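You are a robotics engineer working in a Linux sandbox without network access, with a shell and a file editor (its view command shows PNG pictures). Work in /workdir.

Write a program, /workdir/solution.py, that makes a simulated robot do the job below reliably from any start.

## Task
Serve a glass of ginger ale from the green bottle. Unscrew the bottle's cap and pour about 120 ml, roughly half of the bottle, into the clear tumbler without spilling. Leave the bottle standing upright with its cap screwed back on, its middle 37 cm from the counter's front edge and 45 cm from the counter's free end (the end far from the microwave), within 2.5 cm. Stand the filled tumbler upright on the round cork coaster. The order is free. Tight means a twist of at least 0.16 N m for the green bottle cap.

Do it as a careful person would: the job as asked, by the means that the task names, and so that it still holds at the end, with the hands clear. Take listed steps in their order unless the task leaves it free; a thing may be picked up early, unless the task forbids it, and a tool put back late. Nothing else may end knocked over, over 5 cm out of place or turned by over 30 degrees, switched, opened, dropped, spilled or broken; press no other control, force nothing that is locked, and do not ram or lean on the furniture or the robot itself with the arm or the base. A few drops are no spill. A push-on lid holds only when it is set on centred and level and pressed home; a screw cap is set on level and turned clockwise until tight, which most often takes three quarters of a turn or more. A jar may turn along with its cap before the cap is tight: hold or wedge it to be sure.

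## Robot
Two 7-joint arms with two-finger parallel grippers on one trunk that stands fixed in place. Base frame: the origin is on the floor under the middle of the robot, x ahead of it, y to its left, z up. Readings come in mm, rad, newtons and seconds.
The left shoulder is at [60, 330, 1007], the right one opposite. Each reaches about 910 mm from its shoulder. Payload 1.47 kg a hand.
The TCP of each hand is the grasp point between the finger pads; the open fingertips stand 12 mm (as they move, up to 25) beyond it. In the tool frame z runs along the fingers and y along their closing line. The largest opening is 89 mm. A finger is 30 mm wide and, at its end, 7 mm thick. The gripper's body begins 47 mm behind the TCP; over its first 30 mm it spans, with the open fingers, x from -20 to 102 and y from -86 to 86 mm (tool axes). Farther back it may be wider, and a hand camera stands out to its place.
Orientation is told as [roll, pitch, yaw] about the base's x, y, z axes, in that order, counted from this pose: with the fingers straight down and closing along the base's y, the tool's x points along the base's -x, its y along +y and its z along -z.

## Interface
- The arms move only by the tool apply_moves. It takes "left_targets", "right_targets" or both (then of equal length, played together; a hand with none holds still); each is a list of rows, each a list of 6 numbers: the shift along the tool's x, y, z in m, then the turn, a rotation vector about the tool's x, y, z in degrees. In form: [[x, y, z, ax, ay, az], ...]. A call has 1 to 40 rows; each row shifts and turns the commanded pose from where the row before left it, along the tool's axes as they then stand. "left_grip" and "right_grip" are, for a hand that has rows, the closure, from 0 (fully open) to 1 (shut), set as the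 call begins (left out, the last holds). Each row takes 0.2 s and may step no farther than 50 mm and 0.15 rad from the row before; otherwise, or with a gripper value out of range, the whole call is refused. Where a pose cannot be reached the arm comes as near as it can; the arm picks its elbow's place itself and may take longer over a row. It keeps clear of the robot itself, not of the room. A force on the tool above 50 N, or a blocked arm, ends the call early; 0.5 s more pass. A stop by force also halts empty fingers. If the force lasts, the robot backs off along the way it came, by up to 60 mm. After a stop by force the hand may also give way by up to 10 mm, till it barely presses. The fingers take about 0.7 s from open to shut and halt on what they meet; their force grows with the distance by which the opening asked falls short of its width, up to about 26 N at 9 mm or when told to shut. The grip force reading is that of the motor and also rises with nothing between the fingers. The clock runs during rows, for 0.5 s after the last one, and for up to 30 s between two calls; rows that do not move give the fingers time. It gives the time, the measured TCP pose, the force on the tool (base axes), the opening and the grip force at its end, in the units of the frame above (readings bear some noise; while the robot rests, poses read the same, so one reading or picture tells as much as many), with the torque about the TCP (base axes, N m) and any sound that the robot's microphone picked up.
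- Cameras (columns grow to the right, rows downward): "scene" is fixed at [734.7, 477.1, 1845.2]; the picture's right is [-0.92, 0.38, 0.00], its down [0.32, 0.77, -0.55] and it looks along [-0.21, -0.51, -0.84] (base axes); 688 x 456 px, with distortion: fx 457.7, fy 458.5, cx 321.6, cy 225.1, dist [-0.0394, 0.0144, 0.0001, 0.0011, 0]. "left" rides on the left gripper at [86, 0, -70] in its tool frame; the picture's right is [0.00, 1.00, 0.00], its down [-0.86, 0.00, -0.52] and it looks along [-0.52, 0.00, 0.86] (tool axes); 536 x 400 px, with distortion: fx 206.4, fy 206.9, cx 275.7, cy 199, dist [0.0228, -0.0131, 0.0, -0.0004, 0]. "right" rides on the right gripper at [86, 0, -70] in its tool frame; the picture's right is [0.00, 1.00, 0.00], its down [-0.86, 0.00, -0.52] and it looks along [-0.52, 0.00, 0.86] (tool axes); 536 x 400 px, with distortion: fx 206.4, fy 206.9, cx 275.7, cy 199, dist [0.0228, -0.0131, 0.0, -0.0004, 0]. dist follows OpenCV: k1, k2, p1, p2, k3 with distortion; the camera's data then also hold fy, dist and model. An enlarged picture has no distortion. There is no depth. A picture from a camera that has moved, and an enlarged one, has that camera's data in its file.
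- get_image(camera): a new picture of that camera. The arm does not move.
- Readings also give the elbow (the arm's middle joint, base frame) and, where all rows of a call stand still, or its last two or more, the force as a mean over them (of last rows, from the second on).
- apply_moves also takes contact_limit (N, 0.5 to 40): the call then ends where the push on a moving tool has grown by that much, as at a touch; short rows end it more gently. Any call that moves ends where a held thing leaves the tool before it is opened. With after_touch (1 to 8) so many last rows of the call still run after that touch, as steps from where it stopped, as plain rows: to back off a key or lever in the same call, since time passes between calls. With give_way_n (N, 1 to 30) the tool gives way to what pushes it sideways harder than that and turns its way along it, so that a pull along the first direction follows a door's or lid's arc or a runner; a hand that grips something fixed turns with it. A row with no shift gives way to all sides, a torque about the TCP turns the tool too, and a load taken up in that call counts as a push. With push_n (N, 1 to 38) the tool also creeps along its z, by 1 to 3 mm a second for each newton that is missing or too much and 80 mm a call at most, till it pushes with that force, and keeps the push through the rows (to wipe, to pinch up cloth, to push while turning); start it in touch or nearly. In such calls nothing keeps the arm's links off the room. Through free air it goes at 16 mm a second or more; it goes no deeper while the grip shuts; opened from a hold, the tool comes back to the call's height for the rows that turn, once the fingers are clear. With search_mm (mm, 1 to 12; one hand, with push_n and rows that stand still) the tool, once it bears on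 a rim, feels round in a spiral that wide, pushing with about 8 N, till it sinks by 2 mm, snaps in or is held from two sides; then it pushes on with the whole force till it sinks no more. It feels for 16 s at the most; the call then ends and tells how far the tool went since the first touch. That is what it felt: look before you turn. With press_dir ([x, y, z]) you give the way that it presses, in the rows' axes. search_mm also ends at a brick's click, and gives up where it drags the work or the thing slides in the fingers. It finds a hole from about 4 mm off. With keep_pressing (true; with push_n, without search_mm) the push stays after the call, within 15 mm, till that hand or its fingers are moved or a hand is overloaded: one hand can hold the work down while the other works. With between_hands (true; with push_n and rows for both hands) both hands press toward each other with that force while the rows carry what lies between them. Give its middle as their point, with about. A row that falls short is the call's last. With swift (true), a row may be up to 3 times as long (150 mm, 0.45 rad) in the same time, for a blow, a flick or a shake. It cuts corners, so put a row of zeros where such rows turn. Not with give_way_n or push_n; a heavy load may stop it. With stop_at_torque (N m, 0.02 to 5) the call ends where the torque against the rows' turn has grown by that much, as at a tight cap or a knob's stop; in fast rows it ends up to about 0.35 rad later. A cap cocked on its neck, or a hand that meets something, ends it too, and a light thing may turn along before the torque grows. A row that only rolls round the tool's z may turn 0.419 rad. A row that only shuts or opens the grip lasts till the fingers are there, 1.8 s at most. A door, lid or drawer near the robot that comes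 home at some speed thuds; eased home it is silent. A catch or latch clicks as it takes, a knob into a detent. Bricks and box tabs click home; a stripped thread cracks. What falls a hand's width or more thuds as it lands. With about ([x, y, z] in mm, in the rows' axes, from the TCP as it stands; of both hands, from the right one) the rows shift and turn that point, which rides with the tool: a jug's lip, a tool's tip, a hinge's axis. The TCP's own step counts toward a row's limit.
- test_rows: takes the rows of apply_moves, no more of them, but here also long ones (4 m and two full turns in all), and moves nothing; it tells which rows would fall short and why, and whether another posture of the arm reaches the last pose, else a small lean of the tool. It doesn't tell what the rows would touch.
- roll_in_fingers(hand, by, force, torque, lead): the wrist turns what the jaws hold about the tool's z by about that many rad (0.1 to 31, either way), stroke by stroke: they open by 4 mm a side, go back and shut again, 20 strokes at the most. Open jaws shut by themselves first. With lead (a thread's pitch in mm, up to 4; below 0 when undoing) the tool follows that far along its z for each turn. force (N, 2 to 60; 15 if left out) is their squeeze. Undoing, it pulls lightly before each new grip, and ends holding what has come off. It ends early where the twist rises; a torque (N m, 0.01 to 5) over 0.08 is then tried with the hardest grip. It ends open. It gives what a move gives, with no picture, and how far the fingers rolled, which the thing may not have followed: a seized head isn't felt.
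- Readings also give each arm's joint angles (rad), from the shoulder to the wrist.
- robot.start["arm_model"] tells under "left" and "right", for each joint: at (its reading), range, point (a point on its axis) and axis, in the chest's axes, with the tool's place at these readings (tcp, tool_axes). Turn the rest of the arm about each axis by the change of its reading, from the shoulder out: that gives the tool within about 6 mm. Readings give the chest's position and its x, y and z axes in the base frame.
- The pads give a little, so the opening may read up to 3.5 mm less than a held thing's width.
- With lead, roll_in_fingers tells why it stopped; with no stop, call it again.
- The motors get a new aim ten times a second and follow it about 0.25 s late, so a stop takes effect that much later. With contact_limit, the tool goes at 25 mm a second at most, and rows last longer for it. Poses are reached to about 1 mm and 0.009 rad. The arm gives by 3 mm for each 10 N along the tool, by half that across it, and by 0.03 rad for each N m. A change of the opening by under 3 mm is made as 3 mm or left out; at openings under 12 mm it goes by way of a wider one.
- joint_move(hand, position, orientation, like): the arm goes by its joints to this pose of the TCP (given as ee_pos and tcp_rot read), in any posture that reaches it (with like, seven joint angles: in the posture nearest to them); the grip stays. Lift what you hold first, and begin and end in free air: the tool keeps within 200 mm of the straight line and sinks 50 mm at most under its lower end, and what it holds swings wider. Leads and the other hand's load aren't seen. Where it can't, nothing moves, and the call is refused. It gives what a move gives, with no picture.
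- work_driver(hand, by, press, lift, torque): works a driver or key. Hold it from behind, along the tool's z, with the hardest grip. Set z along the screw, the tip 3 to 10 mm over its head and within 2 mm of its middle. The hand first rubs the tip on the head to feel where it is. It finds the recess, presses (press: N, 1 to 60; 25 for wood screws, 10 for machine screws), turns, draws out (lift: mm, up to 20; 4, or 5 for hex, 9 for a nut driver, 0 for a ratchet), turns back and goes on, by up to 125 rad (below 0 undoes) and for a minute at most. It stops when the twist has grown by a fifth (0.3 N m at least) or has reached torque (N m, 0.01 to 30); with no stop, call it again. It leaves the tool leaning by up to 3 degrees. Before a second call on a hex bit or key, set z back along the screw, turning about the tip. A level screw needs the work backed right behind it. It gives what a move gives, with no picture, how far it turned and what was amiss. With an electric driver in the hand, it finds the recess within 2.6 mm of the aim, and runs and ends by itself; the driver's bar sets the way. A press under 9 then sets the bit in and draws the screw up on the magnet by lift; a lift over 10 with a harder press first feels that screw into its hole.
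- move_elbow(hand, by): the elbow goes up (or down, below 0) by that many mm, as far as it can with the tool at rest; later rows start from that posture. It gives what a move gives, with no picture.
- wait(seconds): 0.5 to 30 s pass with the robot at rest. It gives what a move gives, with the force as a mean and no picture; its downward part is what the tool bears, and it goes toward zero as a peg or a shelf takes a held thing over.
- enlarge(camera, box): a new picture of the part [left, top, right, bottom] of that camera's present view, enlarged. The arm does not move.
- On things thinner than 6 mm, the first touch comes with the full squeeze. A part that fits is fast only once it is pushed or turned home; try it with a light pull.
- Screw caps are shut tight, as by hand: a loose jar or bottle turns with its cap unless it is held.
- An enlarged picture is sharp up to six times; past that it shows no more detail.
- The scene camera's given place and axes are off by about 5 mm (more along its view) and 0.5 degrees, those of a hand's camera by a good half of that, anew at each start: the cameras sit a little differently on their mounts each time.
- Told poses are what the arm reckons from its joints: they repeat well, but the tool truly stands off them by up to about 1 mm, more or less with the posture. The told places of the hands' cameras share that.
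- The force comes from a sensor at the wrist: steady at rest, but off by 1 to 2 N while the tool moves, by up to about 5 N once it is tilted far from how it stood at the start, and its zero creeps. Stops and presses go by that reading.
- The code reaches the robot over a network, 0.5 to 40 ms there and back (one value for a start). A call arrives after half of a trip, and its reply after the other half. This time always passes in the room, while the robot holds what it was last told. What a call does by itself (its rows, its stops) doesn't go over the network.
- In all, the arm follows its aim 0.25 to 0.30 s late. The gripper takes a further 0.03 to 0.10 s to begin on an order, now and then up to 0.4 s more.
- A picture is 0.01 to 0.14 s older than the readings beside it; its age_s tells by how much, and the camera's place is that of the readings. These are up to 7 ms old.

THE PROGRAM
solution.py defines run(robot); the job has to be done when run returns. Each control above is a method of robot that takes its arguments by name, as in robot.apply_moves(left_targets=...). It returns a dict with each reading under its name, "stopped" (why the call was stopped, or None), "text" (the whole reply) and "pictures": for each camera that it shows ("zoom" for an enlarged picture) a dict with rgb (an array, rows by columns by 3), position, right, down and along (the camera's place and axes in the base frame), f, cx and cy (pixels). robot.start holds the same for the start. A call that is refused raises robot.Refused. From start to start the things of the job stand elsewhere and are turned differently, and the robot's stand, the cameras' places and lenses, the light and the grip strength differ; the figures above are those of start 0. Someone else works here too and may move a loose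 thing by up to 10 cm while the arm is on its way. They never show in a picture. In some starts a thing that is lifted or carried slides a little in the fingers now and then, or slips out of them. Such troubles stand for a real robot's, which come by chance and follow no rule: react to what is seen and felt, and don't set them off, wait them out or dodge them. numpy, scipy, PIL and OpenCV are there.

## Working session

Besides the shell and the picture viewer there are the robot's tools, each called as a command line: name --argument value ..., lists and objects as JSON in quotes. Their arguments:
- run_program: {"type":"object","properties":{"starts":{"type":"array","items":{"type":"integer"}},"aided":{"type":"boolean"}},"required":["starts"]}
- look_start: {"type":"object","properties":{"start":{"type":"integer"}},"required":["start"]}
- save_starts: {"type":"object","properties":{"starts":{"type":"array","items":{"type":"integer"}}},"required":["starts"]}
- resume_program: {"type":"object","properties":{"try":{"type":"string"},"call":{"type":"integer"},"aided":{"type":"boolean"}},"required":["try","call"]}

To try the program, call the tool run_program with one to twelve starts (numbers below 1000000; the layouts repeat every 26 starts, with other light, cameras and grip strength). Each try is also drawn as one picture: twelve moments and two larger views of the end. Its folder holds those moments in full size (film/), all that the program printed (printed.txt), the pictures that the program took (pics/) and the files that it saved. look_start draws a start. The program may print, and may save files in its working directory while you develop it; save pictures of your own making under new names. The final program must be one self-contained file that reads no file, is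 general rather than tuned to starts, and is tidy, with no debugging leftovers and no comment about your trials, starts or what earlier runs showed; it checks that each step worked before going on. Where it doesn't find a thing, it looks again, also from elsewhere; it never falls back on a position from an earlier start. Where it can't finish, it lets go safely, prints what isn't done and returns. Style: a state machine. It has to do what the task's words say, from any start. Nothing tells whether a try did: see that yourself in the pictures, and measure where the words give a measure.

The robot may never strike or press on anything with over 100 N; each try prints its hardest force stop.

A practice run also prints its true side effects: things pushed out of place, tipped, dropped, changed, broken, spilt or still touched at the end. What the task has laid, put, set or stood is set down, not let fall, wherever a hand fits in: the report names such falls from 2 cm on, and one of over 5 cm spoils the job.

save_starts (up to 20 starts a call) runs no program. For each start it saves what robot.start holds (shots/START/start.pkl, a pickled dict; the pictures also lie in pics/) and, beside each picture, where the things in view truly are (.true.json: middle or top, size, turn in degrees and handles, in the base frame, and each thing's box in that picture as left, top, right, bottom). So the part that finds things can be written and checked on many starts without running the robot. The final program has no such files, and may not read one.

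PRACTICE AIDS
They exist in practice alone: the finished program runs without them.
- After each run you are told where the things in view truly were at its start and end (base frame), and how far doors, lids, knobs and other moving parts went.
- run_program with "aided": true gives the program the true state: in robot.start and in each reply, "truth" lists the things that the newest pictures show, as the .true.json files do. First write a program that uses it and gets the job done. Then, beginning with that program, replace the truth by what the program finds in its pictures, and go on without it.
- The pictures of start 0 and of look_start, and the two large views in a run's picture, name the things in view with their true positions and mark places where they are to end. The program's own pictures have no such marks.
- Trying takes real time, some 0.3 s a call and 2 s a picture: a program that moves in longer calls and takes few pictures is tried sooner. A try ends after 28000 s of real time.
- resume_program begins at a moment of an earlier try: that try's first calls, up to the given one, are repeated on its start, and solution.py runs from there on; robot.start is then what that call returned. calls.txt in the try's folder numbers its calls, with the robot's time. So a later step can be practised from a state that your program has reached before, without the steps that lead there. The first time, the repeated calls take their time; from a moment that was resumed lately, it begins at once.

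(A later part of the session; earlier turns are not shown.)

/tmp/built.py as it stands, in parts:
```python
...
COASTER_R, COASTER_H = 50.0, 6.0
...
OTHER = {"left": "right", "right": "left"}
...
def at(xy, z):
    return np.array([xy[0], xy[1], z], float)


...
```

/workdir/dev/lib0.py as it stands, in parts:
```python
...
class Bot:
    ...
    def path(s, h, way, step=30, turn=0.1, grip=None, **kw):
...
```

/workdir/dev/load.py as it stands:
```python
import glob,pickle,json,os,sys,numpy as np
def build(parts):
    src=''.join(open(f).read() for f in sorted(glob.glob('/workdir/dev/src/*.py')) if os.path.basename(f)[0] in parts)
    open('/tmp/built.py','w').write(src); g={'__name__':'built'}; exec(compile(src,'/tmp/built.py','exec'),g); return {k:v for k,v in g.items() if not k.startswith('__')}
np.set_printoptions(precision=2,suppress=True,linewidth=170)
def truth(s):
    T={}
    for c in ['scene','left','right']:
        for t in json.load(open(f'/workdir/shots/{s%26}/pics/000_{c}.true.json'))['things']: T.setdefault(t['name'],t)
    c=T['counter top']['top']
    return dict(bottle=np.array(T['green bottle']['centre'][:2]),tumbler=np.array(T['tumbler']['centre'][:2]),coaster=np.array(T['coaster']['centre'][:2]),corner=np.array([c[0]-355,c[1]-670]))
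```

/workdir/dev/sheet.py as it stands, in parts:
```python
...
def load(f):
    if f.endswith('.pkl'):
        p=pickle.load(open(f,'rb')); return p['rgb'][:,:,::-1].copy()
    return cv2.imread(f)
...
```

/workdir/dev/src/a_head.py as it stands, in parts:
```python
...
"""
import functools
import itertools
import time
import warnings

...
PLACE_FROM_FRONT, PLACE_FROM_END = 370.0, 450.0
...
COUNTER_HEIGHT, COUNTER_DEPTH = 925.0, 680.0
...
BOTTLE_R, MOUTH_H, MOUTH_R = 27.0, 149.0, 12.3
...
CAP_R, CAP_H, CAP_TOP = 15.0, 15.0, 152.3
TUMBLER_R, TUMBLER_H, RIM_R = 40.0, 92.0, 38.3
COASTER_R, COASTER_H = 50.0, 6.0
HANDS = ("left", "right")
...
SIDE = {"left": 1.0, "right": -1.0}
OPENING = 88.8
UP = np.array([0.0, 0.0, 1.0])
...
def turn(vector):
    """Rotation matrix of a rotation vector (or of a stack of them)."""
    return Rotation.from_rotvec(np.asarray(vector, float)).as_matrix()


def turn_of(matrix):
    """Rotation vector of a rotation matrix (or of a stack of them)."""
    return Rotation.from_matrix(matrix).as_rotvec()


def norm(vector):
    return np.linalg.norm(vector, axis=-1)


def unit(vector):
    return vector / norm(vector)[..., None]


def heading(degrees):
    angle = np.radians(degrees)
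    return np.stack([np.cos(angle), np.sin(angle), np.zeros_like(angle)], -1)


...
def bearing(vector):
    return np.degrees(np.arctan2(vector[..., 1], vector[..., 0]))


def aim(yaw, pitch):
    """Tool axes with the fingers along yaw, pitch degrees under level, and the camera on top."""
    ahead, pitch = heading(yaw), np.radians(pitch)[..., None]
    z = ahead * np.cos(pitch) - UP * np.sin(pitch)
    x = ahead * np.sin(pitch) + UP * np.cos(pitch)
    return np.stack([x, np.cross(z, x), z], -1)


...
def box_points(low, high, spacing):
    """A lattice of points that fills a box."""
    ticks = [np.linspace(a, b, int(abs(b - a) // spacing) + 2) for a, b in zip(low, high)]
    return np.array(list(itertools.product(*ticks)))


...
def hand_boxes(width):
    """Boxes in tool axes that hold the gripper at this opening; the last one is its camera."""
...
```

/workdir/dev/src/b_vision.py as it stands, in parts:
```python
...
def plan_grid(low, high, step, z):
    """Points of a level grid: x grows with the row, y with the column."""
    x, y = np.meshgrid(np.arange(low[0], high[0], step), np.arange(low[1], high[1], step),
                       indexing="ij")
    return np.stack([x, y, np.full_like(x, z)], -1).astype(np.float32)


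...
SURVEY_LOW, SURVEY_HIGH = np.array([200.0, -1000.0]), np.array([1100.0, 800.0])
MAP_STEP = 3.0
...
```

View /workdir/my/a.png

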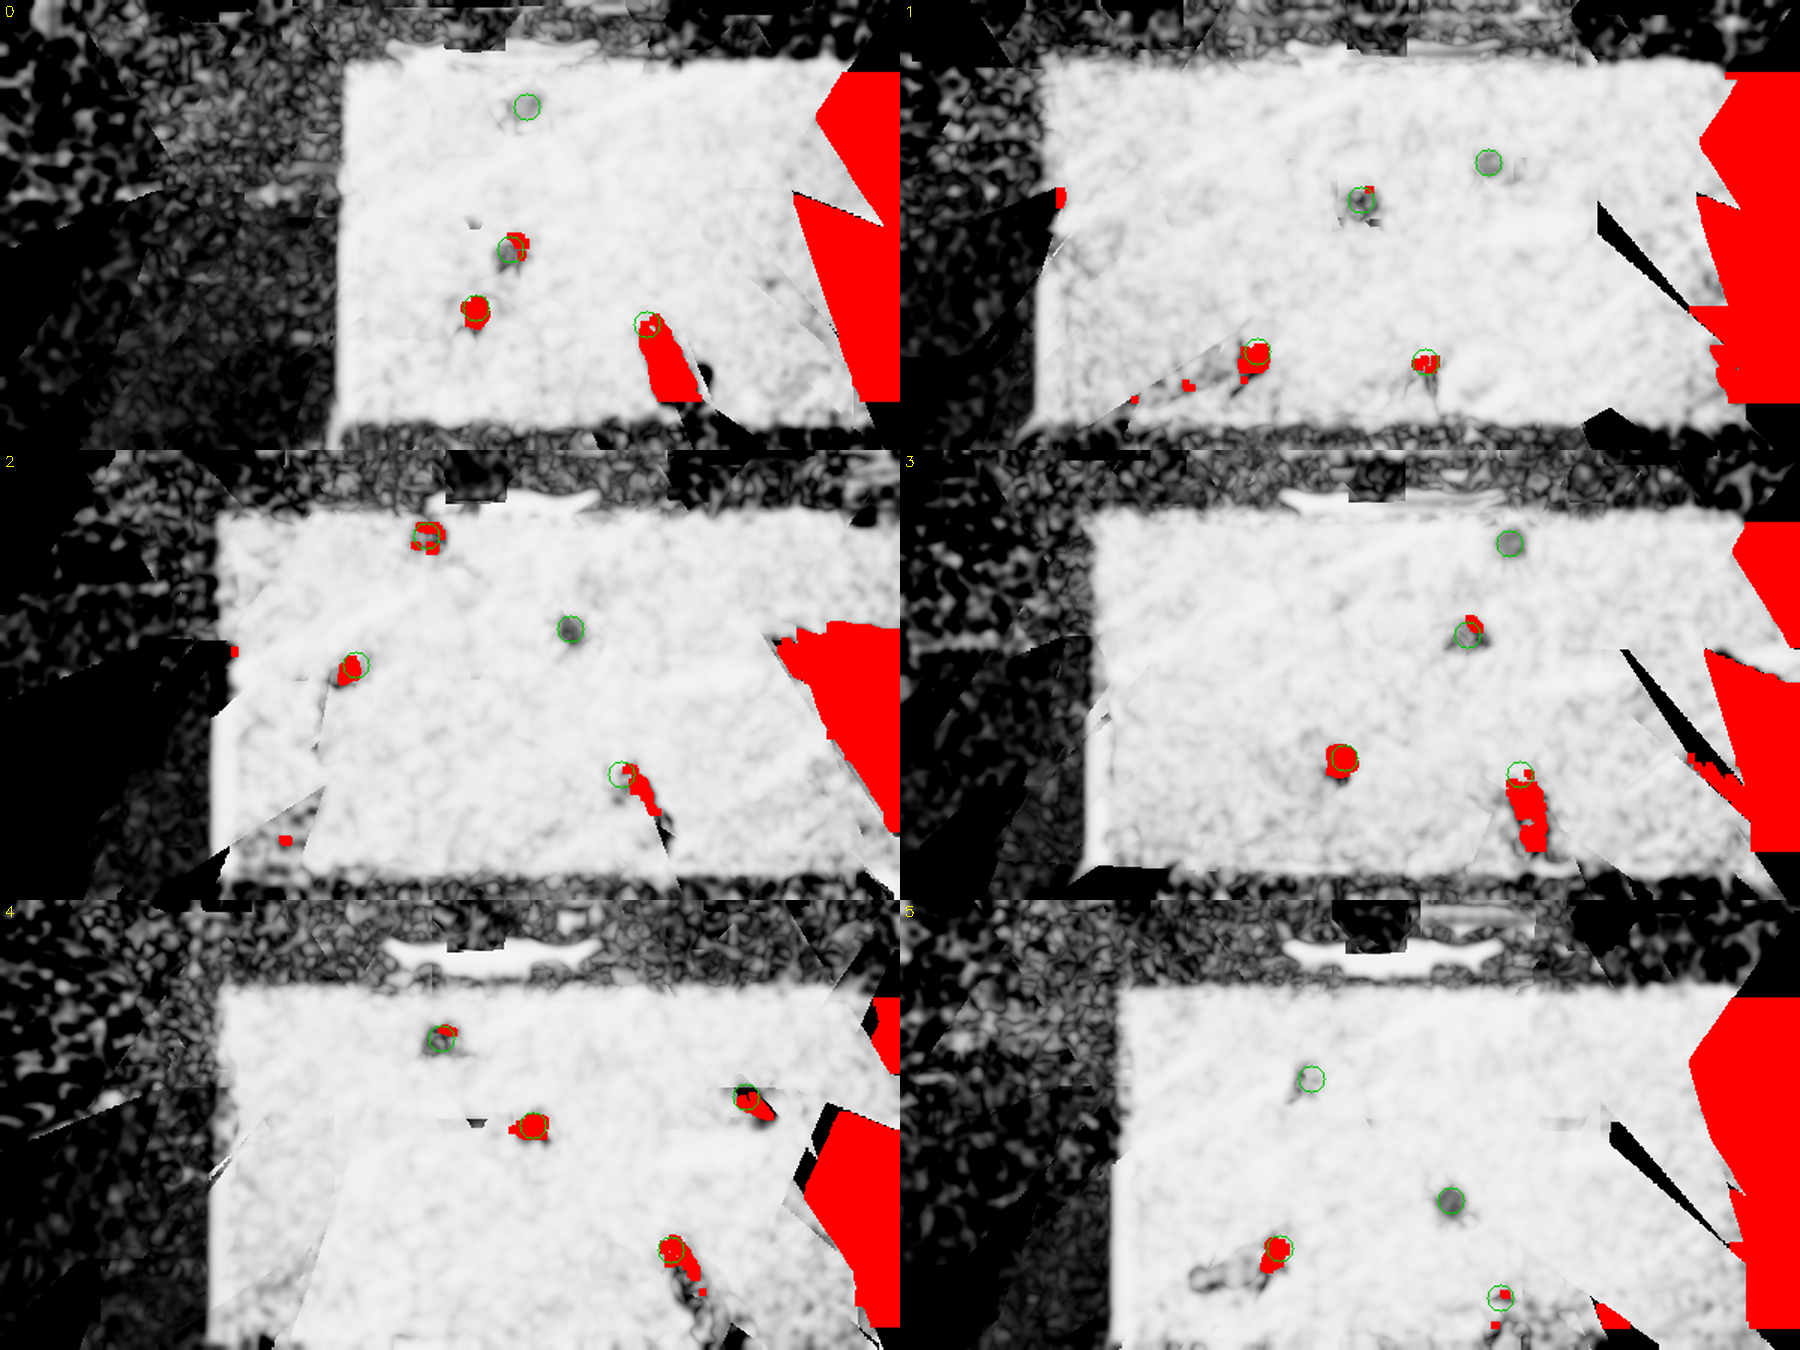

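```bash
cd /workdir/dev; sed -i 's/(value >= 0) \& (value < 0.55)/(value >= 0) \& (value < 0.68)/' src/b_vision.py
cat > src/c_plan.py <<'E'


# ---------------------------------------------------------------------------- planning

Grip = collections.namedtuple("Grip", "height pitch width cost")
Leg = collections.namedtuple("Leg", "place axes width without load", defaults=(OPENING, (), 0.0))

HOLDER, CAPPER = "right", "left"
BODY_GRIP = Grip(61.0, 5.0, 52.0, 0.0)
GRIPS = {"bottle": [BODY_GRIP] + [Grip(155.0, pitch, 30.0, 6.0) for pitch in (25.0, 45.0, 65.0)],
         "tumbler": [Grip(74.0, pitch, 79.0, abs(pitch - 50) / 30) for pitch in (30, 50, 70, 88)]}
SIZES = {"bottle": (BOTTLE_R, CAP_TOP), "tumbler": (TUMBLER_R, TUMBLER_H)}
CAP_GRIP_H, CAP_OPENING, CAP_LOOK_H = 164.0, 46.0, 200.0
STANDOFF, LIFT, FREE_H, CLUTTER_H = 80.0, 26.0, 225.0, 190.0
WRIST_REACH = 635.0

# Postures to start from; mirrored poses of the two arms have the same joint angles.
SEEDS = np.array([[0.5, -0.05, -0.25, 1.45, 0.0, 1.74, 0.25],
                  [-0.4, 0.55, 0.1, 1.8, 1.65, 1.4, -2.35],
                  [-0.8, 0.75, 0.7, 1.7, 1.2, 1.4, -1.9],
                  [0.9, 0.55, -0.1, 1.8, -1.65, 1.4, 2.35]])

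# The way of the bottle's lip: tilt, distance short of the tumbler's middle, height over its rim.
LIP_WAY = np.array([(0, 100, 83), (22, 64, 82), (45, 24, 62), (60, 19, 39), (80, 15, 23),
                    (95, 13, 17), (115, 11, 17)], float)


class Arm:
    """One arm's kinematics, for stacks of postures."""

    def __init__(self, model, chest_place, chest_axes):
        chest = np.array(chest_axes, float)
        self.zero = np.array(model["at"])
        self.low, self.high = np.array(model["range"]).T
        self.pivots = np.array(model["point"]) @ chest + chest_place
        self.hinges = unit(np.array(model["axis"]) @ chest)
        self.tcp = np.array(model["tcp"]) @ chest + chest_place
        self.axes = Rotation.from_matrix((np.array(model["tool_axes"]) @ chest).T).as_matrix()
        self.shoulder = self.pivots[1]

    def forward(self, q):
        """The tool's place and axes, and each joint's pivot and hinge."""
        axes, shift = np.tile(np.eye(3), (len(q), 1, 1)), np.zeros((len(q), 3))
        pivots, hinges = [], []
        for angle, pivot, hinge in zip((q - self.zero).T, self.pivots, self.hinges):
            pivots.append(axes @ pivot + shift)
            hinges.append(axes @ hinge)
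            axes = axes @ turn(angle[:, None] * hinge)
            shift = pivots[-1] - axes @ pivot
        return axes @ self.tcp + shift, axes @ self.axes, np.stack(pivots, 1), np.stack(hinges, 1)

    def solve(self, q, place, axes, rounds):
        """Postures that reach the poses with the least change, and by how many mm they miss."""
        for k in range(rounds + 1):
            tcp, tool, pivots, hinges = self.forward(q)
            error = np.hstack([(place - tcp) / 300, turn_of(axes @ tool.transpose(0, 2, 1))])
            if k == rounds:
                return q, 300 * norm(error)
            rates = np.concatenate([np.cross(hinges, tcp[:, None] - pivots) / 300, hinges], 2)
            gram = rates.transpose(0, 2, 1) @ rates + 5e-4 * np.eye(6)
            change = (rates @ np.linalg.solve(gram, error[..., None]))[..., 0]
            change /= np.maximum(np.abs(change).max(1, keepdims=True) / 0.4, 1)
            q = np.clip(q + change, self.low, self.high)

    def balls(self, q):
        """Middles of the balls that hold the arm's links; their radii are BALL_RADII."""
        tcp, tool, pivots, hinges = self.forward(q)
        elbow, wrist = pivots[:, 3], pivots[:, 4]
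        middles = [(self.shoulder + elbow) / 2, elbow]
        middles += [wrist - back * hinges[:, 4] for back in (300, 225, 150, 75)]
        middles += [wrist + aside * hinges[:, 5] for aside in (-55, 55)]
        middles += [tcp + tool @ point for point in ((0, 0, -255), (0, 0, -210), (0, 0, -165),
                                                     (0, 0, -110), (89, 0, -81), (0, 0, -35))]
        return np.stack(middles, 1)


BALL_RADII = np.array([60, 65, 55, 50, 48, 48, 48, 48, 45, 45, 45, 62, 30, 65], float)
LINKS = 11


@functools.lru_cache(maxsize=None)
def hand_points(width):
    return np.vstack([box_points(low, high, 45.0) for low, high in hand_boxes(width)])


class World:
    """The counter, the clutter on it, and where the things of the job stand."""

    def __init__(self, corner, clutter, feet):
        self.corner, self.top, self.feet = corner, corner[2], feet
        self.goal = corner + (PLACE_FROM_FRONT, PLACE_FROM_END, 0)
        grid = plan_grid(SURVEY_LOW, SURVEY_HIGH, MAP_STEP, self.top)
        for foot in feet.values():
            clutter = clutter & (norm((grid - foot)[..., :2]) > 75)
        self.to_clutter = np.maximum(ndimage.distance_transform_edt(~clutter) * MAP_STEP - 22, 0)

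    def inside(self, points):
        """How far inside the counter's front edge and free end."""
        return (points[..., :2] - self.corner[:2]).min(-1)

    def clearance(self, points, without=()):
        """Distance from points to the wall, the clutter and the things."""
        height = points[..., 2] - self.top
        cells = np.clip((points[..., :2] - SURVEY_LOW) / MAP_STEP + 0.5, 0,
                        np.array(self.to_clutter.shape) - 1).astype(int)
        gap = np.hypot(self.to_clutter[cells[..., 0], cells[..., 1]],
                       np.maximum(height - CLUTTER_H, 0))
        gap = np.minimum(gap, self.corner[0] + COUNTER_DEPTH - points[..., 0])
        for name, (radius, tall) in SIZES.items():
            if name not in without:
                away = points - self.feet[name]
                gap = np.minimum(gap, np.hypot(np.maximum(norm(away[..., :2]) - radius, 0),
                                               np.maximum(away[..., 2] - tall, 0)))
        return gap

    def above(self, points):
        """Distance from points to the counter."""
        return np.hypot(np.minimum(self.inside(points), 0), np.maximum(points[..., 2] - self.top, 0))

    def room(self, points, without=()):
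        """The radius that is free round spots of the counter."""
        spots = points * (1, 1, 0) + self.top * UP
        return np.minimum(self.clearance(spots, without), self.inside(spots))

    def free_spots(self, name, low, high, step):
        """Spots of the bare counter where this thing could stand."""
        spots = plan_grid(low, high, step, self.top).reshape(-1, 3).astype(float)
        radius = SIZES[name][0]
        return spots[(self.room(spots, (name,)) > radius + 45)
                     & (norm(spots - self.feet["coaster"]) > radius + COASTER_R + 15)]

    def supposing(self, **feet):
        other = copy.copy(self)
        other.feet = {**self.feet, **feet}
        return other


def strain(value, least, easy):
    """A cost that grows as value sinks from easy to least, and is endless below that."""
    return np.where(value < least, np.inf, np.maximum((easy - value) / (easy - least), 0) ** 2)


def posture_cost(arm, q, world, others, leg):
    """How awkward postures are: near a joint's end, the arm's full reach, or anything else."""
    tcp, tool, pivots, _ = arm.forward(q)
    balls = arm.balls(q)
    points = tcp[:, None] + hand_points(leg.width) @ tool.transpose(0, 2, 1)
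    links = np.minimum(world.clearance(balls, leg.without), world.above(balls)) - BALL_RADII
    costs = [3 * strain(np.minimum(q - arm.low, arm.high - q).min(1), 0.1, 0.45),
             3 * strain(WRIST_REACH - norm(pivots[:, 4] - arm.shoulder), 0, 50),
             4 * strain(links[:, :LINKS].min(1), 6, 35),
             4 * strain(world.clearance(points, leg.without).min(1), 7, 45),
             strain(world.above(points).min(1), 6, 12),
             3 * strain((norm(balls[:, :, None] - others) - BALL_RADII
                         - BALL_RADII[:, None]).min((1, 2)), 5, 60),
             3 * strain((norm(balls[:, 6:, None] - balls[:, None, :2]) - BALL_RADII[6:, None]
                         - BALL_RADII[:2]).min((1, 2)), 10, 60),
             3 * strain(norm((balls[:, 6:] - arm.shoulder)[..., :2]).min(1), 150, 220)]
    if leg.load:
        costs.append(4 * strain(world.room(tcp, leg.without) - leg.load, -0.0, 45))
    return sum(costs)


def rehearse(arm, q, legs, world, others):
    """Follows the legs from a stack of postures as the arm would.  Gives costs and end postures."""
    q, cost = q.copy(), np.zeros(len(q))
    for leg in legs:
        live = np.flatnonzero(np.isfinite(cost))
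        if not len(live):
            break
        place, axes, _, _ = arm.forward(q[live])
        shift = np.broadcast_to(leg.place, (len(q), 3))[live] - place
        swing = turn_of(np.broadcast_to(leg.axes, (len(q), 3, 3))[live] @ axes.transpose(0, 2, 1))
        count = int(max(norm(shift).max() / 35, norm(swing).max() / 0.2)) + 1
        worst = np.zeros(len(live))
        for share in np.linspace(0, 1, count + 1)[1:]:
            k = np.flatnonzero(np.isfinite(worst))
            if not len(k):
                break
            moved, miss = arm.solve(q[live[k]], place[k] + share * shift[k],
                                    turn(share * swing[k]) @ axes[k], 2)
            jump = np.abs(moved - q[live[k]]).max(1)
            worst[k] = np.maximum(worst[k], posture_cost(arm, moved, world, others, leg)
                                  + strain(-miss, -3, -2) + 3 * strain(-jump, -0.6, -0.3))
            q[live[k]] = moved
        cost[live] += worst
    return cost, q


def enter(arm, seeds, leg, world, others):
    """Postures in which the arm stands at a leg's end, and their costs."""
    q, miss = arm.solve(seeds, leg.place, leg.axes, 18)
    return q, posture_cost(arm, q, world, others, leg) + strain(-miss, -2, -1)


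def choices(**options):
    """Every combination of the options, as arrays of equal length."""
    picks = np.array(list(itertools.product(*(range(len(v)) for v in options.values()))))
    picks = picks.reshape(-1, len(options)).T
    return types.SimpleNamespace(**{name: np.asarray(values, float)[pick]
                                    for (name, values), pick in zip(options.items(), picks)})


def reach_legs(world, name, foot, grip, yaw):
    """From free air down to the place before a thing, and on to the grip."""
    axes, grasp = aim(yaw, grip.pitch), foot + grip.height * UP
    ready = grasp - STANDOFF * axes[..., 2]
    entry = ready + np.maximum(world.top + FREE_H - ready[..., 2:], 0) * UP
    return [Leg(entry, axes), Leg(ready, axes), Leg(grasp, axes, OPENING, (name,))]


def carry_legs(name, grip, stops):
    """Lifted, past stops of (foot, yaw), and down at the last."""
    level = np.maximum(stops[0][0][..., 2:], stops[-1][0][..., 2:]) + LIFT
    places = [foot * (1, 1, 0) + level * UP for foot, _ in stops] + [stops[-1][0]]
    yaws = [yaw for _, yaw in stops] + [stops[-1][1]]
    return [Leg(place + grip.height * UP, aim(yaw, grip.pitch), grip.width, (name,), SIZES[name][0])
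            for place, yaw in zip(places, yaws)]


def pour_leg(tumbler, yaw, tilt, mouth=None):
    """The holder's pose with the bottle tilted over the tumbler.

    mouth is where the bottle's mouth lies from the TCP, in the axes of the upright grip.
    """
    upright, ahead = aim(yaw, BODY_GRIP.pitch), heading(yaw)
    toward = np.cross(ahead, UP)
    offset = (MOUTH_H - BODY_GRIP.height) * UP if mouth is None else upright @ mouth
    short, over = (np.interp(tilt, LIP_WAY[:, 0], column) for column in LIP_WAY.T[1:])
    tip = turn(np.radians(tilt) * ahead)
    lip = tumbler - short * toward + (TUMBLER_H + over) * UP
    place = lip - np.einsum("...ij,...j->...i", tip, offset + MOUTH_R * toward)
    return Leg(place, tip @ upright, BODY_GRIP.width, ("bottle",), BOTTLE_R * (tilt == 0))


def pour_legs(tumbler, yaw):
    return [pour_leg(tumbler, yaw, tilt) for tilt in (0, 22, 45, 60, 80, 102)]


def plan_transfer(arms, others, world, name, target):
    """The best way for one hand to stand a thing at the target, or None."""
    foot, best = world.feet[name], None
    aside = np.cross(UP, unit((target - foot) * (1, 1, 0) + (1e-6, 0, 0)))
    after = world.supposing(**{name: target})
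    for bends in ([0.0], [-220.0, -150.0, -90.0, 90.0, 150.0, 220.0]):
        for hand, grip in itertools.product(HANDS, GRIPS[name]):
            if best and best.cost < grip.cost:
                continue
            arm = arms[hand]
            slants = -SIDE[hand] * (np.arange(20, 120, 15) if grip is BODY_GRIP
                                    else np.arange(-60, 61, 30))
            c = choices(seed=SEEDS, first=slants, last=slants, bend=bends)
            first = bearing(foot - arm.shoulder) + c.first
            last = bearing(target - arm.shoulder) + c.last
            via = (foot + target) / 2 + c.bend[:, None] * aside
            reach = reach_legs(world, name, foot, grip, first)
            q, cost = enter(arm, c.seed, reach[0], world, others[hand])
            q[~np.isfinite(cost)] = np.nan
            legs = reach[1:] + carry_legs(name, grip, [(foot, first), (via, (first + last) / 2),
                                                       (target, last)])
            more, end = rehearse(arm, q, legs, world, others[hand])
            leave = reach_legs(world, name, target, grip, last)
            cost += more + rehearse(arm, end, [leave[1]._replace(without=(name,)), leave[0]],
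                                    after, others[hand])[0]
            cost += grip.cost + np.abs(first - last) / 90 + np.abs(c.bend) / 100
            k = np.argmin(cost)
            if cost[k] < (best.cost if best else np.inf):
                best = types.SimpleNamespace(hand=hand, grip=grip, first=first[k], last=last[k],
                                             via=via[k], posture=q[k], cost=cost[k])
        if best and best.cost < 12:
            break
    return best
E
python3 - <<'E'
s=open('src/a_head.py').read()
s=s.replace("import functools\nimport itertools\nimport time\n","import collections\nimport copy\nimport functools\nimport itertools\nimport time\nimport types\n")
open('src/a_head.py','w').write(s)
E
```

```text
(no output)
```

```bash
cd /workdir/dev; python3 - <<'E'
s=open('src/c_plan.py').read()
s=s.replace('''def rehearse(arm, q, legs, world, others):
    """Follows the legs from a stack of postures as the arm would.  Gives costs and end postures."""
    q, cost = q.copy(), np.zeros(len(q))
''','''def rehearse(arm, q, cost, legs, world, others):
    """Follows the legs from a stack of postures as the arm would.  Gives end postures and costs."""
    q, cost = q.copy(), cost + np.zeros(len(q))
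''').replace('''        cost[live] += worst
    return cost, q''','''        cost[live] += worst
    return q, cost''')
a=s.index("            q[~np.isfinite(cost)] = np.nan"); b=s.index("            cost += grip.cost + np.abs")
s=s[:a]+'''            stops = [(foot, first), (via, (first + last) / 2), (target, last)]
            end, cost = rehearse(arm, q, cost, reach[1:] + carry_legs(name, grip, stops), world,
                                 others[hand])
            entry, ready, _ = reach_legs(world, name, target, grip, last)
            _, cost = rehearse(arm, end, cost, [ready._replace(without=(name,)), entry], after,
                               others[hand])
'''+s[b:]
s+='''

def cap_leg(foot, height, yaw):
    return Leg(foot + height * UP, aim(yaw, 90.0), CAP_OPENING, ("bottle",))


def plan_serving(arms, parked, others, world, fetch=True):
    """Where the bottle is opened and how it is held and poured into the tumbler, or None."""
    holder, capper, tumbler = arms[HOLDER], arms[CAPPER], world.feet["tumbler"]
    c = choices(seed=SEEDS[1:3], yaw=np.arange(0, 135, 12))
    legs = pour_legs(tumbler, c.yaw)
    q, cost = enter(holder, c.seed, legs[0], world, others[HOLDER])
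    cost = rehearse(holder, q, cost, legs[1:], world, others[HOLDER])[1].reshape(2, -1).min(0)
    yaws = [c.yaw[k] for k in np.argsort(cost)[:4] if np.isfinite(cost[k])]
    if not yaws:
        return None

    stations = world.feet["bottle"][None]
    if fetch:
        stations = np.vstack([stations, world.free_spots("bottle", (400, -240), (640, 330), 30)])
    over = bearing(stations - capper.shoulder)
    legs = [cap_leg(stations, h, over) for h in (FREE_H + 10, CAP_GRIP_H)]
    capping, merit = rehearse(capper, np.tile(parked[CAPPER], (len(stations), 1)), 0.0, legs,
                              world, others[CAPPER])
    merit += norm(stations - pour_leg(tumbler, yaws[0], 0).place) / 100
    merit[1:] += 10
    picks = [k for k in np.argsort(merit)[:40] if np.isfinite(merit[k])]
    if not picks:
        return None

    c = choices(seed=SEEDS[1:3], pick=picks, slant=np.arange(25, 105, 15), yaw=yaws)
    pick = c.pick.astype(int)
    foot = stations[pick]
    first = bearing(foot - holder.shoulder) + c.slant
    reach = [leg._replace(without=("bottle",))
             for leg in reach_legs(world, "bottle", foot, BODY_GRIP, first)]
    q, cost = enter(holder, c.seed, reach[0], world, others[HOLDER])
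    held, cost = rehearse(holder, q, cost + merit[pick] + np.abs(first - c.yaw) / 60, reach[1:],
                          world, others[HOLDER])
    apart = norm(holder.balls(held)[:, :, None] - capper.balls(capping[pick])[:, None, :LINKS])
    cost += 3 * strain((apart - BALL_RADII[:, None] - BALL_RADII[:LINKS]).min((1, 2)), 20, 80)
    legs = carry_legs("bottle", BODY_GRIP, [(foot, first)])[:1] + pour_legs(tumbler, c.yaw)
    cost = rehearse(holder, held, cost, legs, world, others[HOLDER])[1]
    k = np.argmin(cost)
    if np.isfinite(cost[k]):
        return types.SimpleNamespace(hand=HOLDER, grip=BODY_GRIP, station=foot[k], first=first[k],
                                     yaw=c.yaw[k], posture=q[k], cost=cost[k])
    return None
'''
open('src/c_plan.py','w').write(s)
E
cat > t_plan.py <<'E'
from load import *
globals().update(build('abc'))
def things(s):
    T={}
    for k in (s%26,s%26+26):
      for c in ['scene','left','right']:
        f=f'/workdir/shots/{k}/pics/000_{c}.true.json'
        if os.path.exists(f):
          for t in json.load(open(f))['things']: T.setdefault(t['name'],t)
    return T
def setup(s):
    st=pickle.load(open(f'../shots/{s}/start.pkl','rb')); T=truth(s)
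    arms={h:Arm(st['arm_model'][h],st['chest position'],st['chest axes']) for h in HANDS}
    grid=plan_grid(SURVEY_LOW,SURVEY_HIGH,MAP_STEP,925.); cl=grid[...,1]>620
    cl&=grid[...,0]>T['corner'][0]
    for k,t in things(s).items():
        if 'centre' in t and t['centre'][2]>925 and not any(w in k for w in ['green','tumbler','coaster']): cl|=norm(grid[...,:2]-t['centre'][:2])<27
    w=World(at(T['corner'],925),cl,{k:at(T[k],925) for k in ['bottle','tumbler','coaster']})
    parked={}
    for h in HANDS:
        q,miss=arms[h].solve(SEEDS[:1],np.array([350,SIDE[h]*520,1215.]),aim(SIDE[h]*30.,90.),30); parked[h]=q[0]
    others={h:arms[OTHER[h]].balls(parked[OTHER[h]][None])[0] for h in HANDS}
    return arms,parked,others,w
def show(p): return None if p is None else {k:(np.round(v,1).tolist() if k!='hand' and k!='grip' else (v if k=='hand' else (v.height,v.pitch))) for k,v in vars(p).items() if k not in('via','posture')}
if __name__=='__main__':
  for s in [int(a) for a in sys.argv[1:]] or range(26):
    arms,parked,others,w=setup(s); t=time.time()
    if s==0: print(parked)
    print(s,{k:v[:2].tolist() for k,v in w.feet.items()})
    on=w.feet['coaster']+COASTER_H*UP
    sv=plan_serving(arms,parked,others,w.supposing(tumbler=on))
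    if sv is not None and sv.cost<30:
        print('   tumbler',show(plan_transfer(arms,others,w,'tumbler',on))); w=w.supposing(tumbler=on)
    else:
        print('   !! not at coaster',show(sv)); sv=plan_serving(arms,parked,others,w)
    print('   serve',show(sv),None if sv is None else sv.posture)
    if sv is None: continue
    if norm(sv.station-w.feet['bottle'])>5: print('   fetch',show(plan_transfer(arms,others,w,'bottle',sv.station)))
    w=w.supposing(bottle=sv.station)
    print('   place',show(plan_transfer(arms,others,w,'bottle',w.goal)),round(time.time()-t,1))
E
python3 t_plan.py
```

```text
{'left': array([ 0.27, -0.41, -0.58,  1.63, -0.23,  1.86,  0.19]), 'right': array([ 0.27, -0.41, -0.58,  1.63, -0.23,  1.86,  0.19])}
0 {'bottle': [699.0, -309.0], 'tumbler': [545.0, -47.0], 'coaster': [438.0, 301.0]}
   !! not at coaster None
   serve {'hand': 'right', 'grip': (61.0, 5.0), 'station': [430.0, 180.0, 925.0], 'first': 79.1, 'yaw': 84.0, 'cost': 29.9} [-0.66 -0.68  1.08  2.35  2.2   1.3  -1.9 ]
   fetch {'hand': 'right', 'grip': (61.0, 5.0), 'first': 66.9, 'last': 74.1, 'cost': 3.7}
   place {'hand': 'right', 'grip': (61.0, 5.0), 'first': 74.1, 'last': 57.1, 'cost': 3.6} 9.1
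1 {'bottle': [748.0, -195.0], 'tumbler': [544.0, -180.0], 'coaster': [467.0, 244.0]}
   !! not at coaster None
   serve {'hand': 'right', 'grip': (61.0, 5.0), 'station': [460.0, 60.0, 925.0], 'first': 69.3, 'yaw': 72.0, 'cost': 30.0} [-0.69 -0.87  0.84  2.57  2.15  1.45 -1.83]
   fetch {'hand': 'right', 'grip': (155.0, 25.0), 'first': -18.9, 'last': -15.7, 'cost': 6.0}
   place {'hand': 'right', 'grip': (155.0, 25.0), 'first': -15.7, 'last': -11.6, 'cost': 6.0} 4.4
2 {'bottle': [714.0, -432.0], 'tumbler': [730.0, -322.0], 'coaster': [498.0, 3.0]}
   !! not at coaster None
   serve {'hand': 'right', 'grip': (61.0, 5.0), 'station': [460.0, 90.0, 925.0], 'first': 86.4, 'yaw': 84.0, 'cost': 29.8} [-0.12 -0.22  0.39  2.28  1.73  1.28 -2.07]
   fetch {'hand': 'right', 'grip': (61.0, 5.0), 'first': 56.1, 'last': 81.4, 'cost': 2.7}
   place {'hand': 'right', 'grip': (61.0, 5.0), 'first': 81.4, 'last': 38.4, 'cost': 1.3} 8.1
3 {'bottle': [815.0, -49.0], 'tumbler': [698.0, 22.0], 'coaster': [413.0, 54.0]}
   !! not at coaster None
   serve {'hand': 'right', 'grip': (61.0, 5.0), 'station': [520.0, 90.0, 925.0], 'first': 82.4, 'yaw': 84.0, 'cost': 26.8} [-0.87 -0.18  1.09  2.15  1.8   1.3  -2.05]
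   fetch {'hand': 'right', 'grip': (61.0, 5.0), 'first': 55.4, 'last': 77.4, 'cost': 4.8}
   place {'hand': 'right', 'grip': (155.0, 25.0), 'first': 42.4, 'last': 36.9, 'cost': 6.1} 7.0
4 {'bottle': [707.0, -15.0], 'tumbler': [462.0, -91.0], 'coaster': [758.0, 186.0]}
   tumbler {'hand': 'left', 'grip': (74.0, 50), 'first': -46.3, 'last': -41.7, 'cost': 0.6}
   serve {'hand': 'right', 'grip': (61.0, 5.0), 'station': [520.0, 210.0, 925.0], 'first': 74.6, 'yaw': 72.0, 'cost': 26.9} [-1.15 -0.08  1.78  2.02  2.04  0.78 -2.15]
   fetch {'hand': 'right', 'grip': (61.0, 5.0), 'first': 75.9, 'last': 69.6, 'cost': 0.3}
   place {'hand': 'right', 'grip': (61.0, 5.0), 'first': 84.6, 'last': 64.6, 'cost': 0.4} 6.1
5 {'bottle': [903.0, -285.0], 'tumbler': [601.0, -78.0], 'coaster': [524.0, 177.0]}
   tumbler {'hand': 'right', 'grip': (74.0, 50), 'first': 25.0, 'last': 17.5, 'cost': 0.2}
   serve {'hand': 'right', 'grip': (61.0, 5.0), 'station': [430.0, 60.0, 925.0], 'first': 131.5, 'yaw': 132.0, 'cost': 26.3} [-0.07  0.55  0.38  1.38  1.15  1.92 -1.94]
   fetch {'hand': 'right', 'grip': (61.0, 5.0), 'first': 23.1, 'last': 81.5, 'cost': 1.4}
   place {'hand': 'right', 'grip': (61.0, 5.0), 'first': 81.5, 'last': 72.1, 'cost': 0.3} 4.6
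6 {'bottle': [684.0, -417.0], 'tumbler': [538.0, -206.0], 'coaster': [440.0, -31.0]}
   !! not at coaster None
   serve {'hand': 'right', 'grip': (61.0, 5.0), 'station': [460.0, 60.0, 925.0], 'first': 69.3, 'yaw': 72.0, 'cost': 30.7} [-0.69 -0.87  0.84  2.57  2.15  1.45 -1.83]
   fetch {'hand': 'right', 'grip': (155.0, 25.0), 'first': 52.1, 'last': 44.3, 'cost': 7.0}
   place {'hand': 'right', 'grip': (155.0, 25.0), 'first': -15.7, 'last': -11.6, 'cost': 6.0} 8.3
7 {'bottle': [671.0, -59.0], 'tumbler': [441.0, -198.0], 'coaster': [453.0, 173.0]}
   tumbler {'hand': 'right', 'grip': (74.0, 50), 'first': 79.1, 'last': 82.0, 'cost': 0.1}
   serve {'hand': 'right', 'grip': (61.0, 5.0), 'station': [430.0, 30.0, 925.0], 'first': 129.2, 'yaw': 132.0, 'cost': 28.7} [-0.13  0.48  0.35  1.47  1.16  1.95 -1.98]
   fetch {'hand': 'right', 'grip': (61.0, 5.0), 'first': 73.9, 'last': 79.2, 'cost': 0.3}
   place {'hand': 'right', 'grip': (61.0, 5.0), 'first': 79.2, 'last': 80.7, 'cost': 0.2} 3.5
8 {'bottle': [697.0, -233.0], 'tumbler': [659.0, -7.0], 'coaster': [504.0, -36.0]}
   !! not at coaster None
   serve {'hand': 'right', 'grip': (61.0, 5.0), 'station': [490.0, 60.0, 925.0], 'first': 82.2, 'yaw': 84.0, 'cost': 26.8} [-0.15 -0.22  0.35  2.28  1.72  1.27 -2.07]
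   fetch {'hand': 'right', 'grip': (61.0, 5.0), 'first': 43.7, 'last': 77.2, 'cost': 2.4}
   place {'hand': 'right', 'grip': (61.0, 5.0), 'first': 77.2, 'last': 64.6, 'cost': 1.3} 8.6
9 {'bottle': [780.0, -115.0], 'tumbler': [468.0, -92.0], 'coaster': [552.0, 142.0]}
   tumbler {'hand': 'left', 'grip': (74.0, 50), 'first': -76.0, 'last': -80.9, 'cost': 0.1}
   serve {'hand': 'right', 'grip': (61.0, 5.0), 'station': [460.0, 30.0, 925.0], 'first': 127.0, 'yaw': 120.0, 'cost': 26.5} [-0.12  0.54  0.34  1.37  1.16  1.93 -1.94]
   fetch {'hand': 'right', 'grip': (61.0, 5.0), 'first': 66.6, 'last': 77.0, 'cost': 0.3}
   place {'hand': 'right', 'grip': (61.0, 5.0), 'first': 77.0, 'last': 68.4, 'cost': 0.3} 4.0
10 {'bottle': [629.0, -288.0], 'tumbler': [373.0, -148.0], 'coaster': [559.0, 141.0]}
   tumbler {'hand': 'right', 'grip': (74.0, 50), 'first': 90.2, 'last': 73.3, 'cost': 5.1}
   serve {'hand': 'right', 'grip': (61.0, 5.0), 'station': [460.0, 60.0, 925.0], 'first': 84.3, 'yaw': 84.0, 'cost': 26.2} [-0.16 -0.29  0.35  2.34  1.71  1.33 -2.06]
   fetch {'hand': 'right', 'grip': (61.0, 5.0), 'first': 84.2, 'last': 79.3, 'cost': 0.3}
   place {'hand': 'right', 'grip': (61.0, 5.0), 'first': 79.3, 'last': 84.8, 'cost': 0.3} 6.2
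11 {'bottle': [845.0, -167.0], 'tumbler': [604.0, 12.0], 'coaster': [648.0, 219.0]}
   tumbler {'hand': 'left', 'grip': (74.0, 50), 'first': -60.3, 'last': -70.7, 'cost': 0.2}
   serve {'hand': 'right', 'grip': (61.0, 5.0), 'station': [520.0, 180.0, 925.0], 'first': 73.0, 'yaw': 72.0, 'cost': 26.3} [-0.83 -0.31  1.31  2.13  2.11  0.98 -2.06]
   fetch {'hand': 'right', 'grip': (61.0, 5.0), 'first': 46.7, 'last': 68.0, 'cost': 0.6}
   place {'hand': 'right', 'grip': (61.0, 5.0), 'first': 83.0, 'last': 66.9, 'cost': 8.4} 5.7
12 {'bottle': [816.0, -112.0], 'tumbler': [570.0, 135.0], 'coaster': [386.0, 220.0]}
   !! not at coaster None
   serve {'hand': 'right', 'grip': (61.0, 5.0), 'station': [460.0, 60.0, 925.0], 'first': 84.3, 'yaw': 84.0, 'cost': 26.2} [-0.16 -0.29  0.35  2.34  1.71  1.33 -2.06]
   fetch {'hand': 'right', 'grip': (61.0, 5.0), 'first': 51.1, 'last': 79.3, 'cost': 0.5}
   place {'hand': 'right', 'grip': (61.0, 5.0), 'first': 79.3, 'last': 80.7, 'cost': 0.2} 4.0
13 {'bottle': [736.0, -147.0], 'tumbler': [579.0, 65.0], 'coaster': [723.0, 191.0]}
   tumbler {'hand': 'left', 'grip': (74.0, 50), 'first': -27.0, 'last': -41.8, 'cost': 0.3}
   serve {'hand': 'right', 'grip': (61.0, 5.0), 'station': [550.0, 210.0, 925.0], 'first': 87.8, 'yaw': 84.0, 'cost': 26.5} [ 0.08  0.27  0.48  1.76  1.64  0.95 -2.03]
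   fetch {'hand': 'right', 'grip': (61.0, 5.0), 'first': 65.2, 'last': 67.8, 'cost': 0.3}
   place {'hand': 'right', 'grip': (61.0, 5.0), 'first': 82.8, 'last': 68.5, 'cost': 0.4} 5.3
14 {'bottle': [729.0, -221.0], 'tumbler': [597.0, -29.0], 'coaster': [524.0, 162.0]}
   tumbler {'hand': 'right', 'grip': (74.0, 50), 'first': 29.3, 'last': 16.7, 'cost': 0.2}
   serve {'hand': 'right', 'grip': (61.0, 5.0), 'station': [460.0, 30.0, 925.0], 'first': 127.0, 'yaw': 132.0, 'cost': 26.7} [-0.12  0.54  0.34  1.37  1.16  1.93 -1.94]
   fetch {'hand': 'right', 'grip': (61.0, 5.0), 'first': 74.3, 'last': 77.0, 'cost': 0.3}
   place {'hand': 'right', 'grip': (61.0, 5.0), 'first': 77.0, 'last': 68.4, 'cost': 0.3} 3.8
15 {'bottle': [756.0, -174.0], 'tumbler': [624.0, -145.0], 'coaster': [476.0, 158.0]}
   tumbler {'hand': 'right', 'grip': (74.0, 50), 'first': 18.2, 'last': 19.6, 'cost': 0.1}
   serve {'hand': 'right', 'grip': (61.0, 5.0), 'station': [430.0, 30.0, 925.0], 'first': 129.2, 'yaw': 132.0, 'cost': 26.7} [-0.13  0.48  0.35  1.47  1.16  1.95 -1.98]
   fetch {'hand': 'right', 'grip': (61.0, 5.0), 'first': 62.6, 'last': 79.2, 'cost': 0.4}
   place {'hand': 'right', 'grip': (61.0, 5.0), 'first': 79.2, 'last': 72.1, 'cost': 0.3} 4.0
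16 {'bottle': [897.0, -240.0], 'tumbler': [559.0, -178.0], 'coaster': [801.0, 101.0]}
   tumbler {'hand': 'left', 'grip': (74.0, 50), 'first': -15.5, 'last': -17.2, 'cost': 0.1}
   serve {'hand': 'right', 'grip': (61.0, 5.0), 'station': [520.0, 150.0, 925.0], 'first': 71.2, 'yaw': 72.0, 'cost': 27.4} [-0.78 -0.43  1.18  2.21  2.14  1.09 -2.01]
   fetch {'hand': 'right', 'grip': (61.0, 5.0), 'first': 26.1, 'last': 81.2, 'cost': 1.3}
   place {'hand': 'right', 'grip': (61.0, 5.0), 'first': 81.2, 'last': 68.4, 'cost': 0.4} 6.6
17 {'bottle': [690.0, -135.0], 'tumbler': [604.0, -241.0], 'coaster': [621.0, 38.0]}
   tumbler {'hand': 'right', 'grip': (74.0, 50), 'first': -20.7, 'last': 3.3, 'cost': 4.1}
   serve {'hand': 'right', 'grip': (61.0, 5.0), 'station': [460.0, 30.0, 925.0], 'first': 82.0, 'yaw': 84.0, 'cost': 26.5} [-0.2  -0.35  0.31  2.4   1.7   1.37 -2.05]
   fetch {'hand': 'right', 'grip': (61.0, 5.0), 'first': 52.2, 'last': 77.0, 'cost': 1.6}
   place {'hand': 'right', 'grip': (155.0, 45.0), 'first': 42.0, 'last': 48.4, 'cost': 10.7} 6.5
18 {'bottle': [628.0, -244.0], 'tumbler': [645.0, -40.0], 'coaster': [531.0, 310.0]}
   tumbler {'hand': 'left', 'grip': (74.0, 50), 'first': -62.3, 'last': -62.4, 'cost': 0.2}
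   serve {'hand': 'right', 'grip': (61.0, 5.0), 'station': [430.0, 210.0, 925.0], 'first': 95.6, 'yaw': 96.0, 'cost': 26.4} [ 0.02  0.02  0.55  2.04  1.71  1.11 -2.07]
   fetch {'hand': 'right', 'grip': (61.0, 5.0), 'first': 88.6, 'last': 90.6, 'cost': 0.2}
   place {'hand': 'right', 'grip': (61.0, 5.0), 'first': 90.6, 'last': 80.7, 'cost': 0.3} 7.8
19 {'bottle': [775.0, -333.0], 'tumbler': [588.0, -300.0], 'coaster': [610.0, -159.0]}
   tumbler {'hand': 'right', 'grip': (74.0, 50), 'first': 3.3, 'last': 17.3, 'cost': 0.2}
   serve {'hand': 'right', 'grip': (61.0, 5.0), 'station': [460.0, 0.0, 925.0], 'first': 79.5, 'yaw': 84.0, 'cost': 28.3} [-0.24 -0.41  0.27  2.45  1.68  1.41 -2.04]
   fetch {'hand': 'right', 'grip': (61.0, 5.0), 'first': 49.8, 'last': 74.5, 'cost': 2.3}
   place {'hand': 'right', 'grip': (155.0, 45.0), 'first': 9.5, 'last': 14.6, 'cost': 10.7} 8.8
20 {'bottle': [709.0, -214.0], 'tumbler': [481.0, 203.0], 'coaster': [585.0, 54.0]}
   tumbler {'hand': 'left', 'grip': (74.0, 50), 'first': 43.2, 'last': 32.3, 'cost': 0.2}
   serve {'hand': 'right', 'grip': (61.0, 5.0), 'station': [430.0, 0.0, 925.0], 'first': 96.7, 'yaw': 96.0, 'cost': 26.4} [-0.27 -0.17  0.25  2.23  1.47  1.67 -2.08]
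   fetch {'hand': 'right', 'grip': (61.0, 5.0), 'first': 75.1, 'last': 76.7, 'cost': 0.4}
   place {'hand': 'right', 'grip': (61.0, 5.0), 'first': 76.7, 'last': 88.6, 'cost': 7.3} 6.9
21 {'bottle': [651.0, 67.0], 'tumbler': [478.0, -116.0], 'coaster': [594.0, 491.0]}
   !! not at coaster None
   serve None None
22 {'bottle': [555.0, -312.0], 'tumbler': [505.0, -199.0], 'coaster': [436.0, 189.0]}
   !! not at coaster None
   serve None None
23 {'bottle': [746.0, -278.0], 'tumbler': [494.0, -226.0], 'coaster': [382.0, 223.0]}
   !! not at coaster None
   serve None None
24 {'bottle': [683.0, -244.0], 'tumbler': [729.0, -44.0], 'coaster': [395.0, 112.0]}
   !! not at coaster None
   serve {'hand': 'right', 'grip': (61.0, 5.0), 'station': [490.0, 60.0, 925.0], 'first': 97.2, 'yaw': 96.0, 'cost': 27.2} [-0.16  0.06  0.32  2.    1.49  1.49 -2.05]
   fetch {'hand': 'right', 'grip': (61.0, 5.0), 'first': 72.9, 'last': 77.2, 'cost': 0.3}
   place {'hand': 'right', 'grip': (61.0, 5.0), 'first': 77.2, 'last': 72.1, 'cost': 0.3} 6.2
25 {'bottle': [785.0, -201.0], 'tumbler': [479.0, -198.0], 'coaster': [523.0, 283.0]}
   tumbler {'hand': 'left', 'grip': (74.0, 50), 'first': -21.6, 'last': -35.8, 'cost': 0.2}
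   serve {'hand': 'right', 'grip': (61.0, 5.0), 'station': [430.0, 180.0, 925.0], 'first': 109.1, 'yaw': 108.0, 'cost': 26.3} [ 0.    0.21  0.47  1.83  1.46  1.38 -2.01]
   fetch {'hand': 'right', 'grip': (61.0, 5.0), 'first': 60.1, 'last': 89.1, 'cost': 0.5}
   place {'hand': 'right', 'grip': (61.0, 5.0), 'first': 89.1, 'last': 80.7, 'cost': 0.3} 7.0
```

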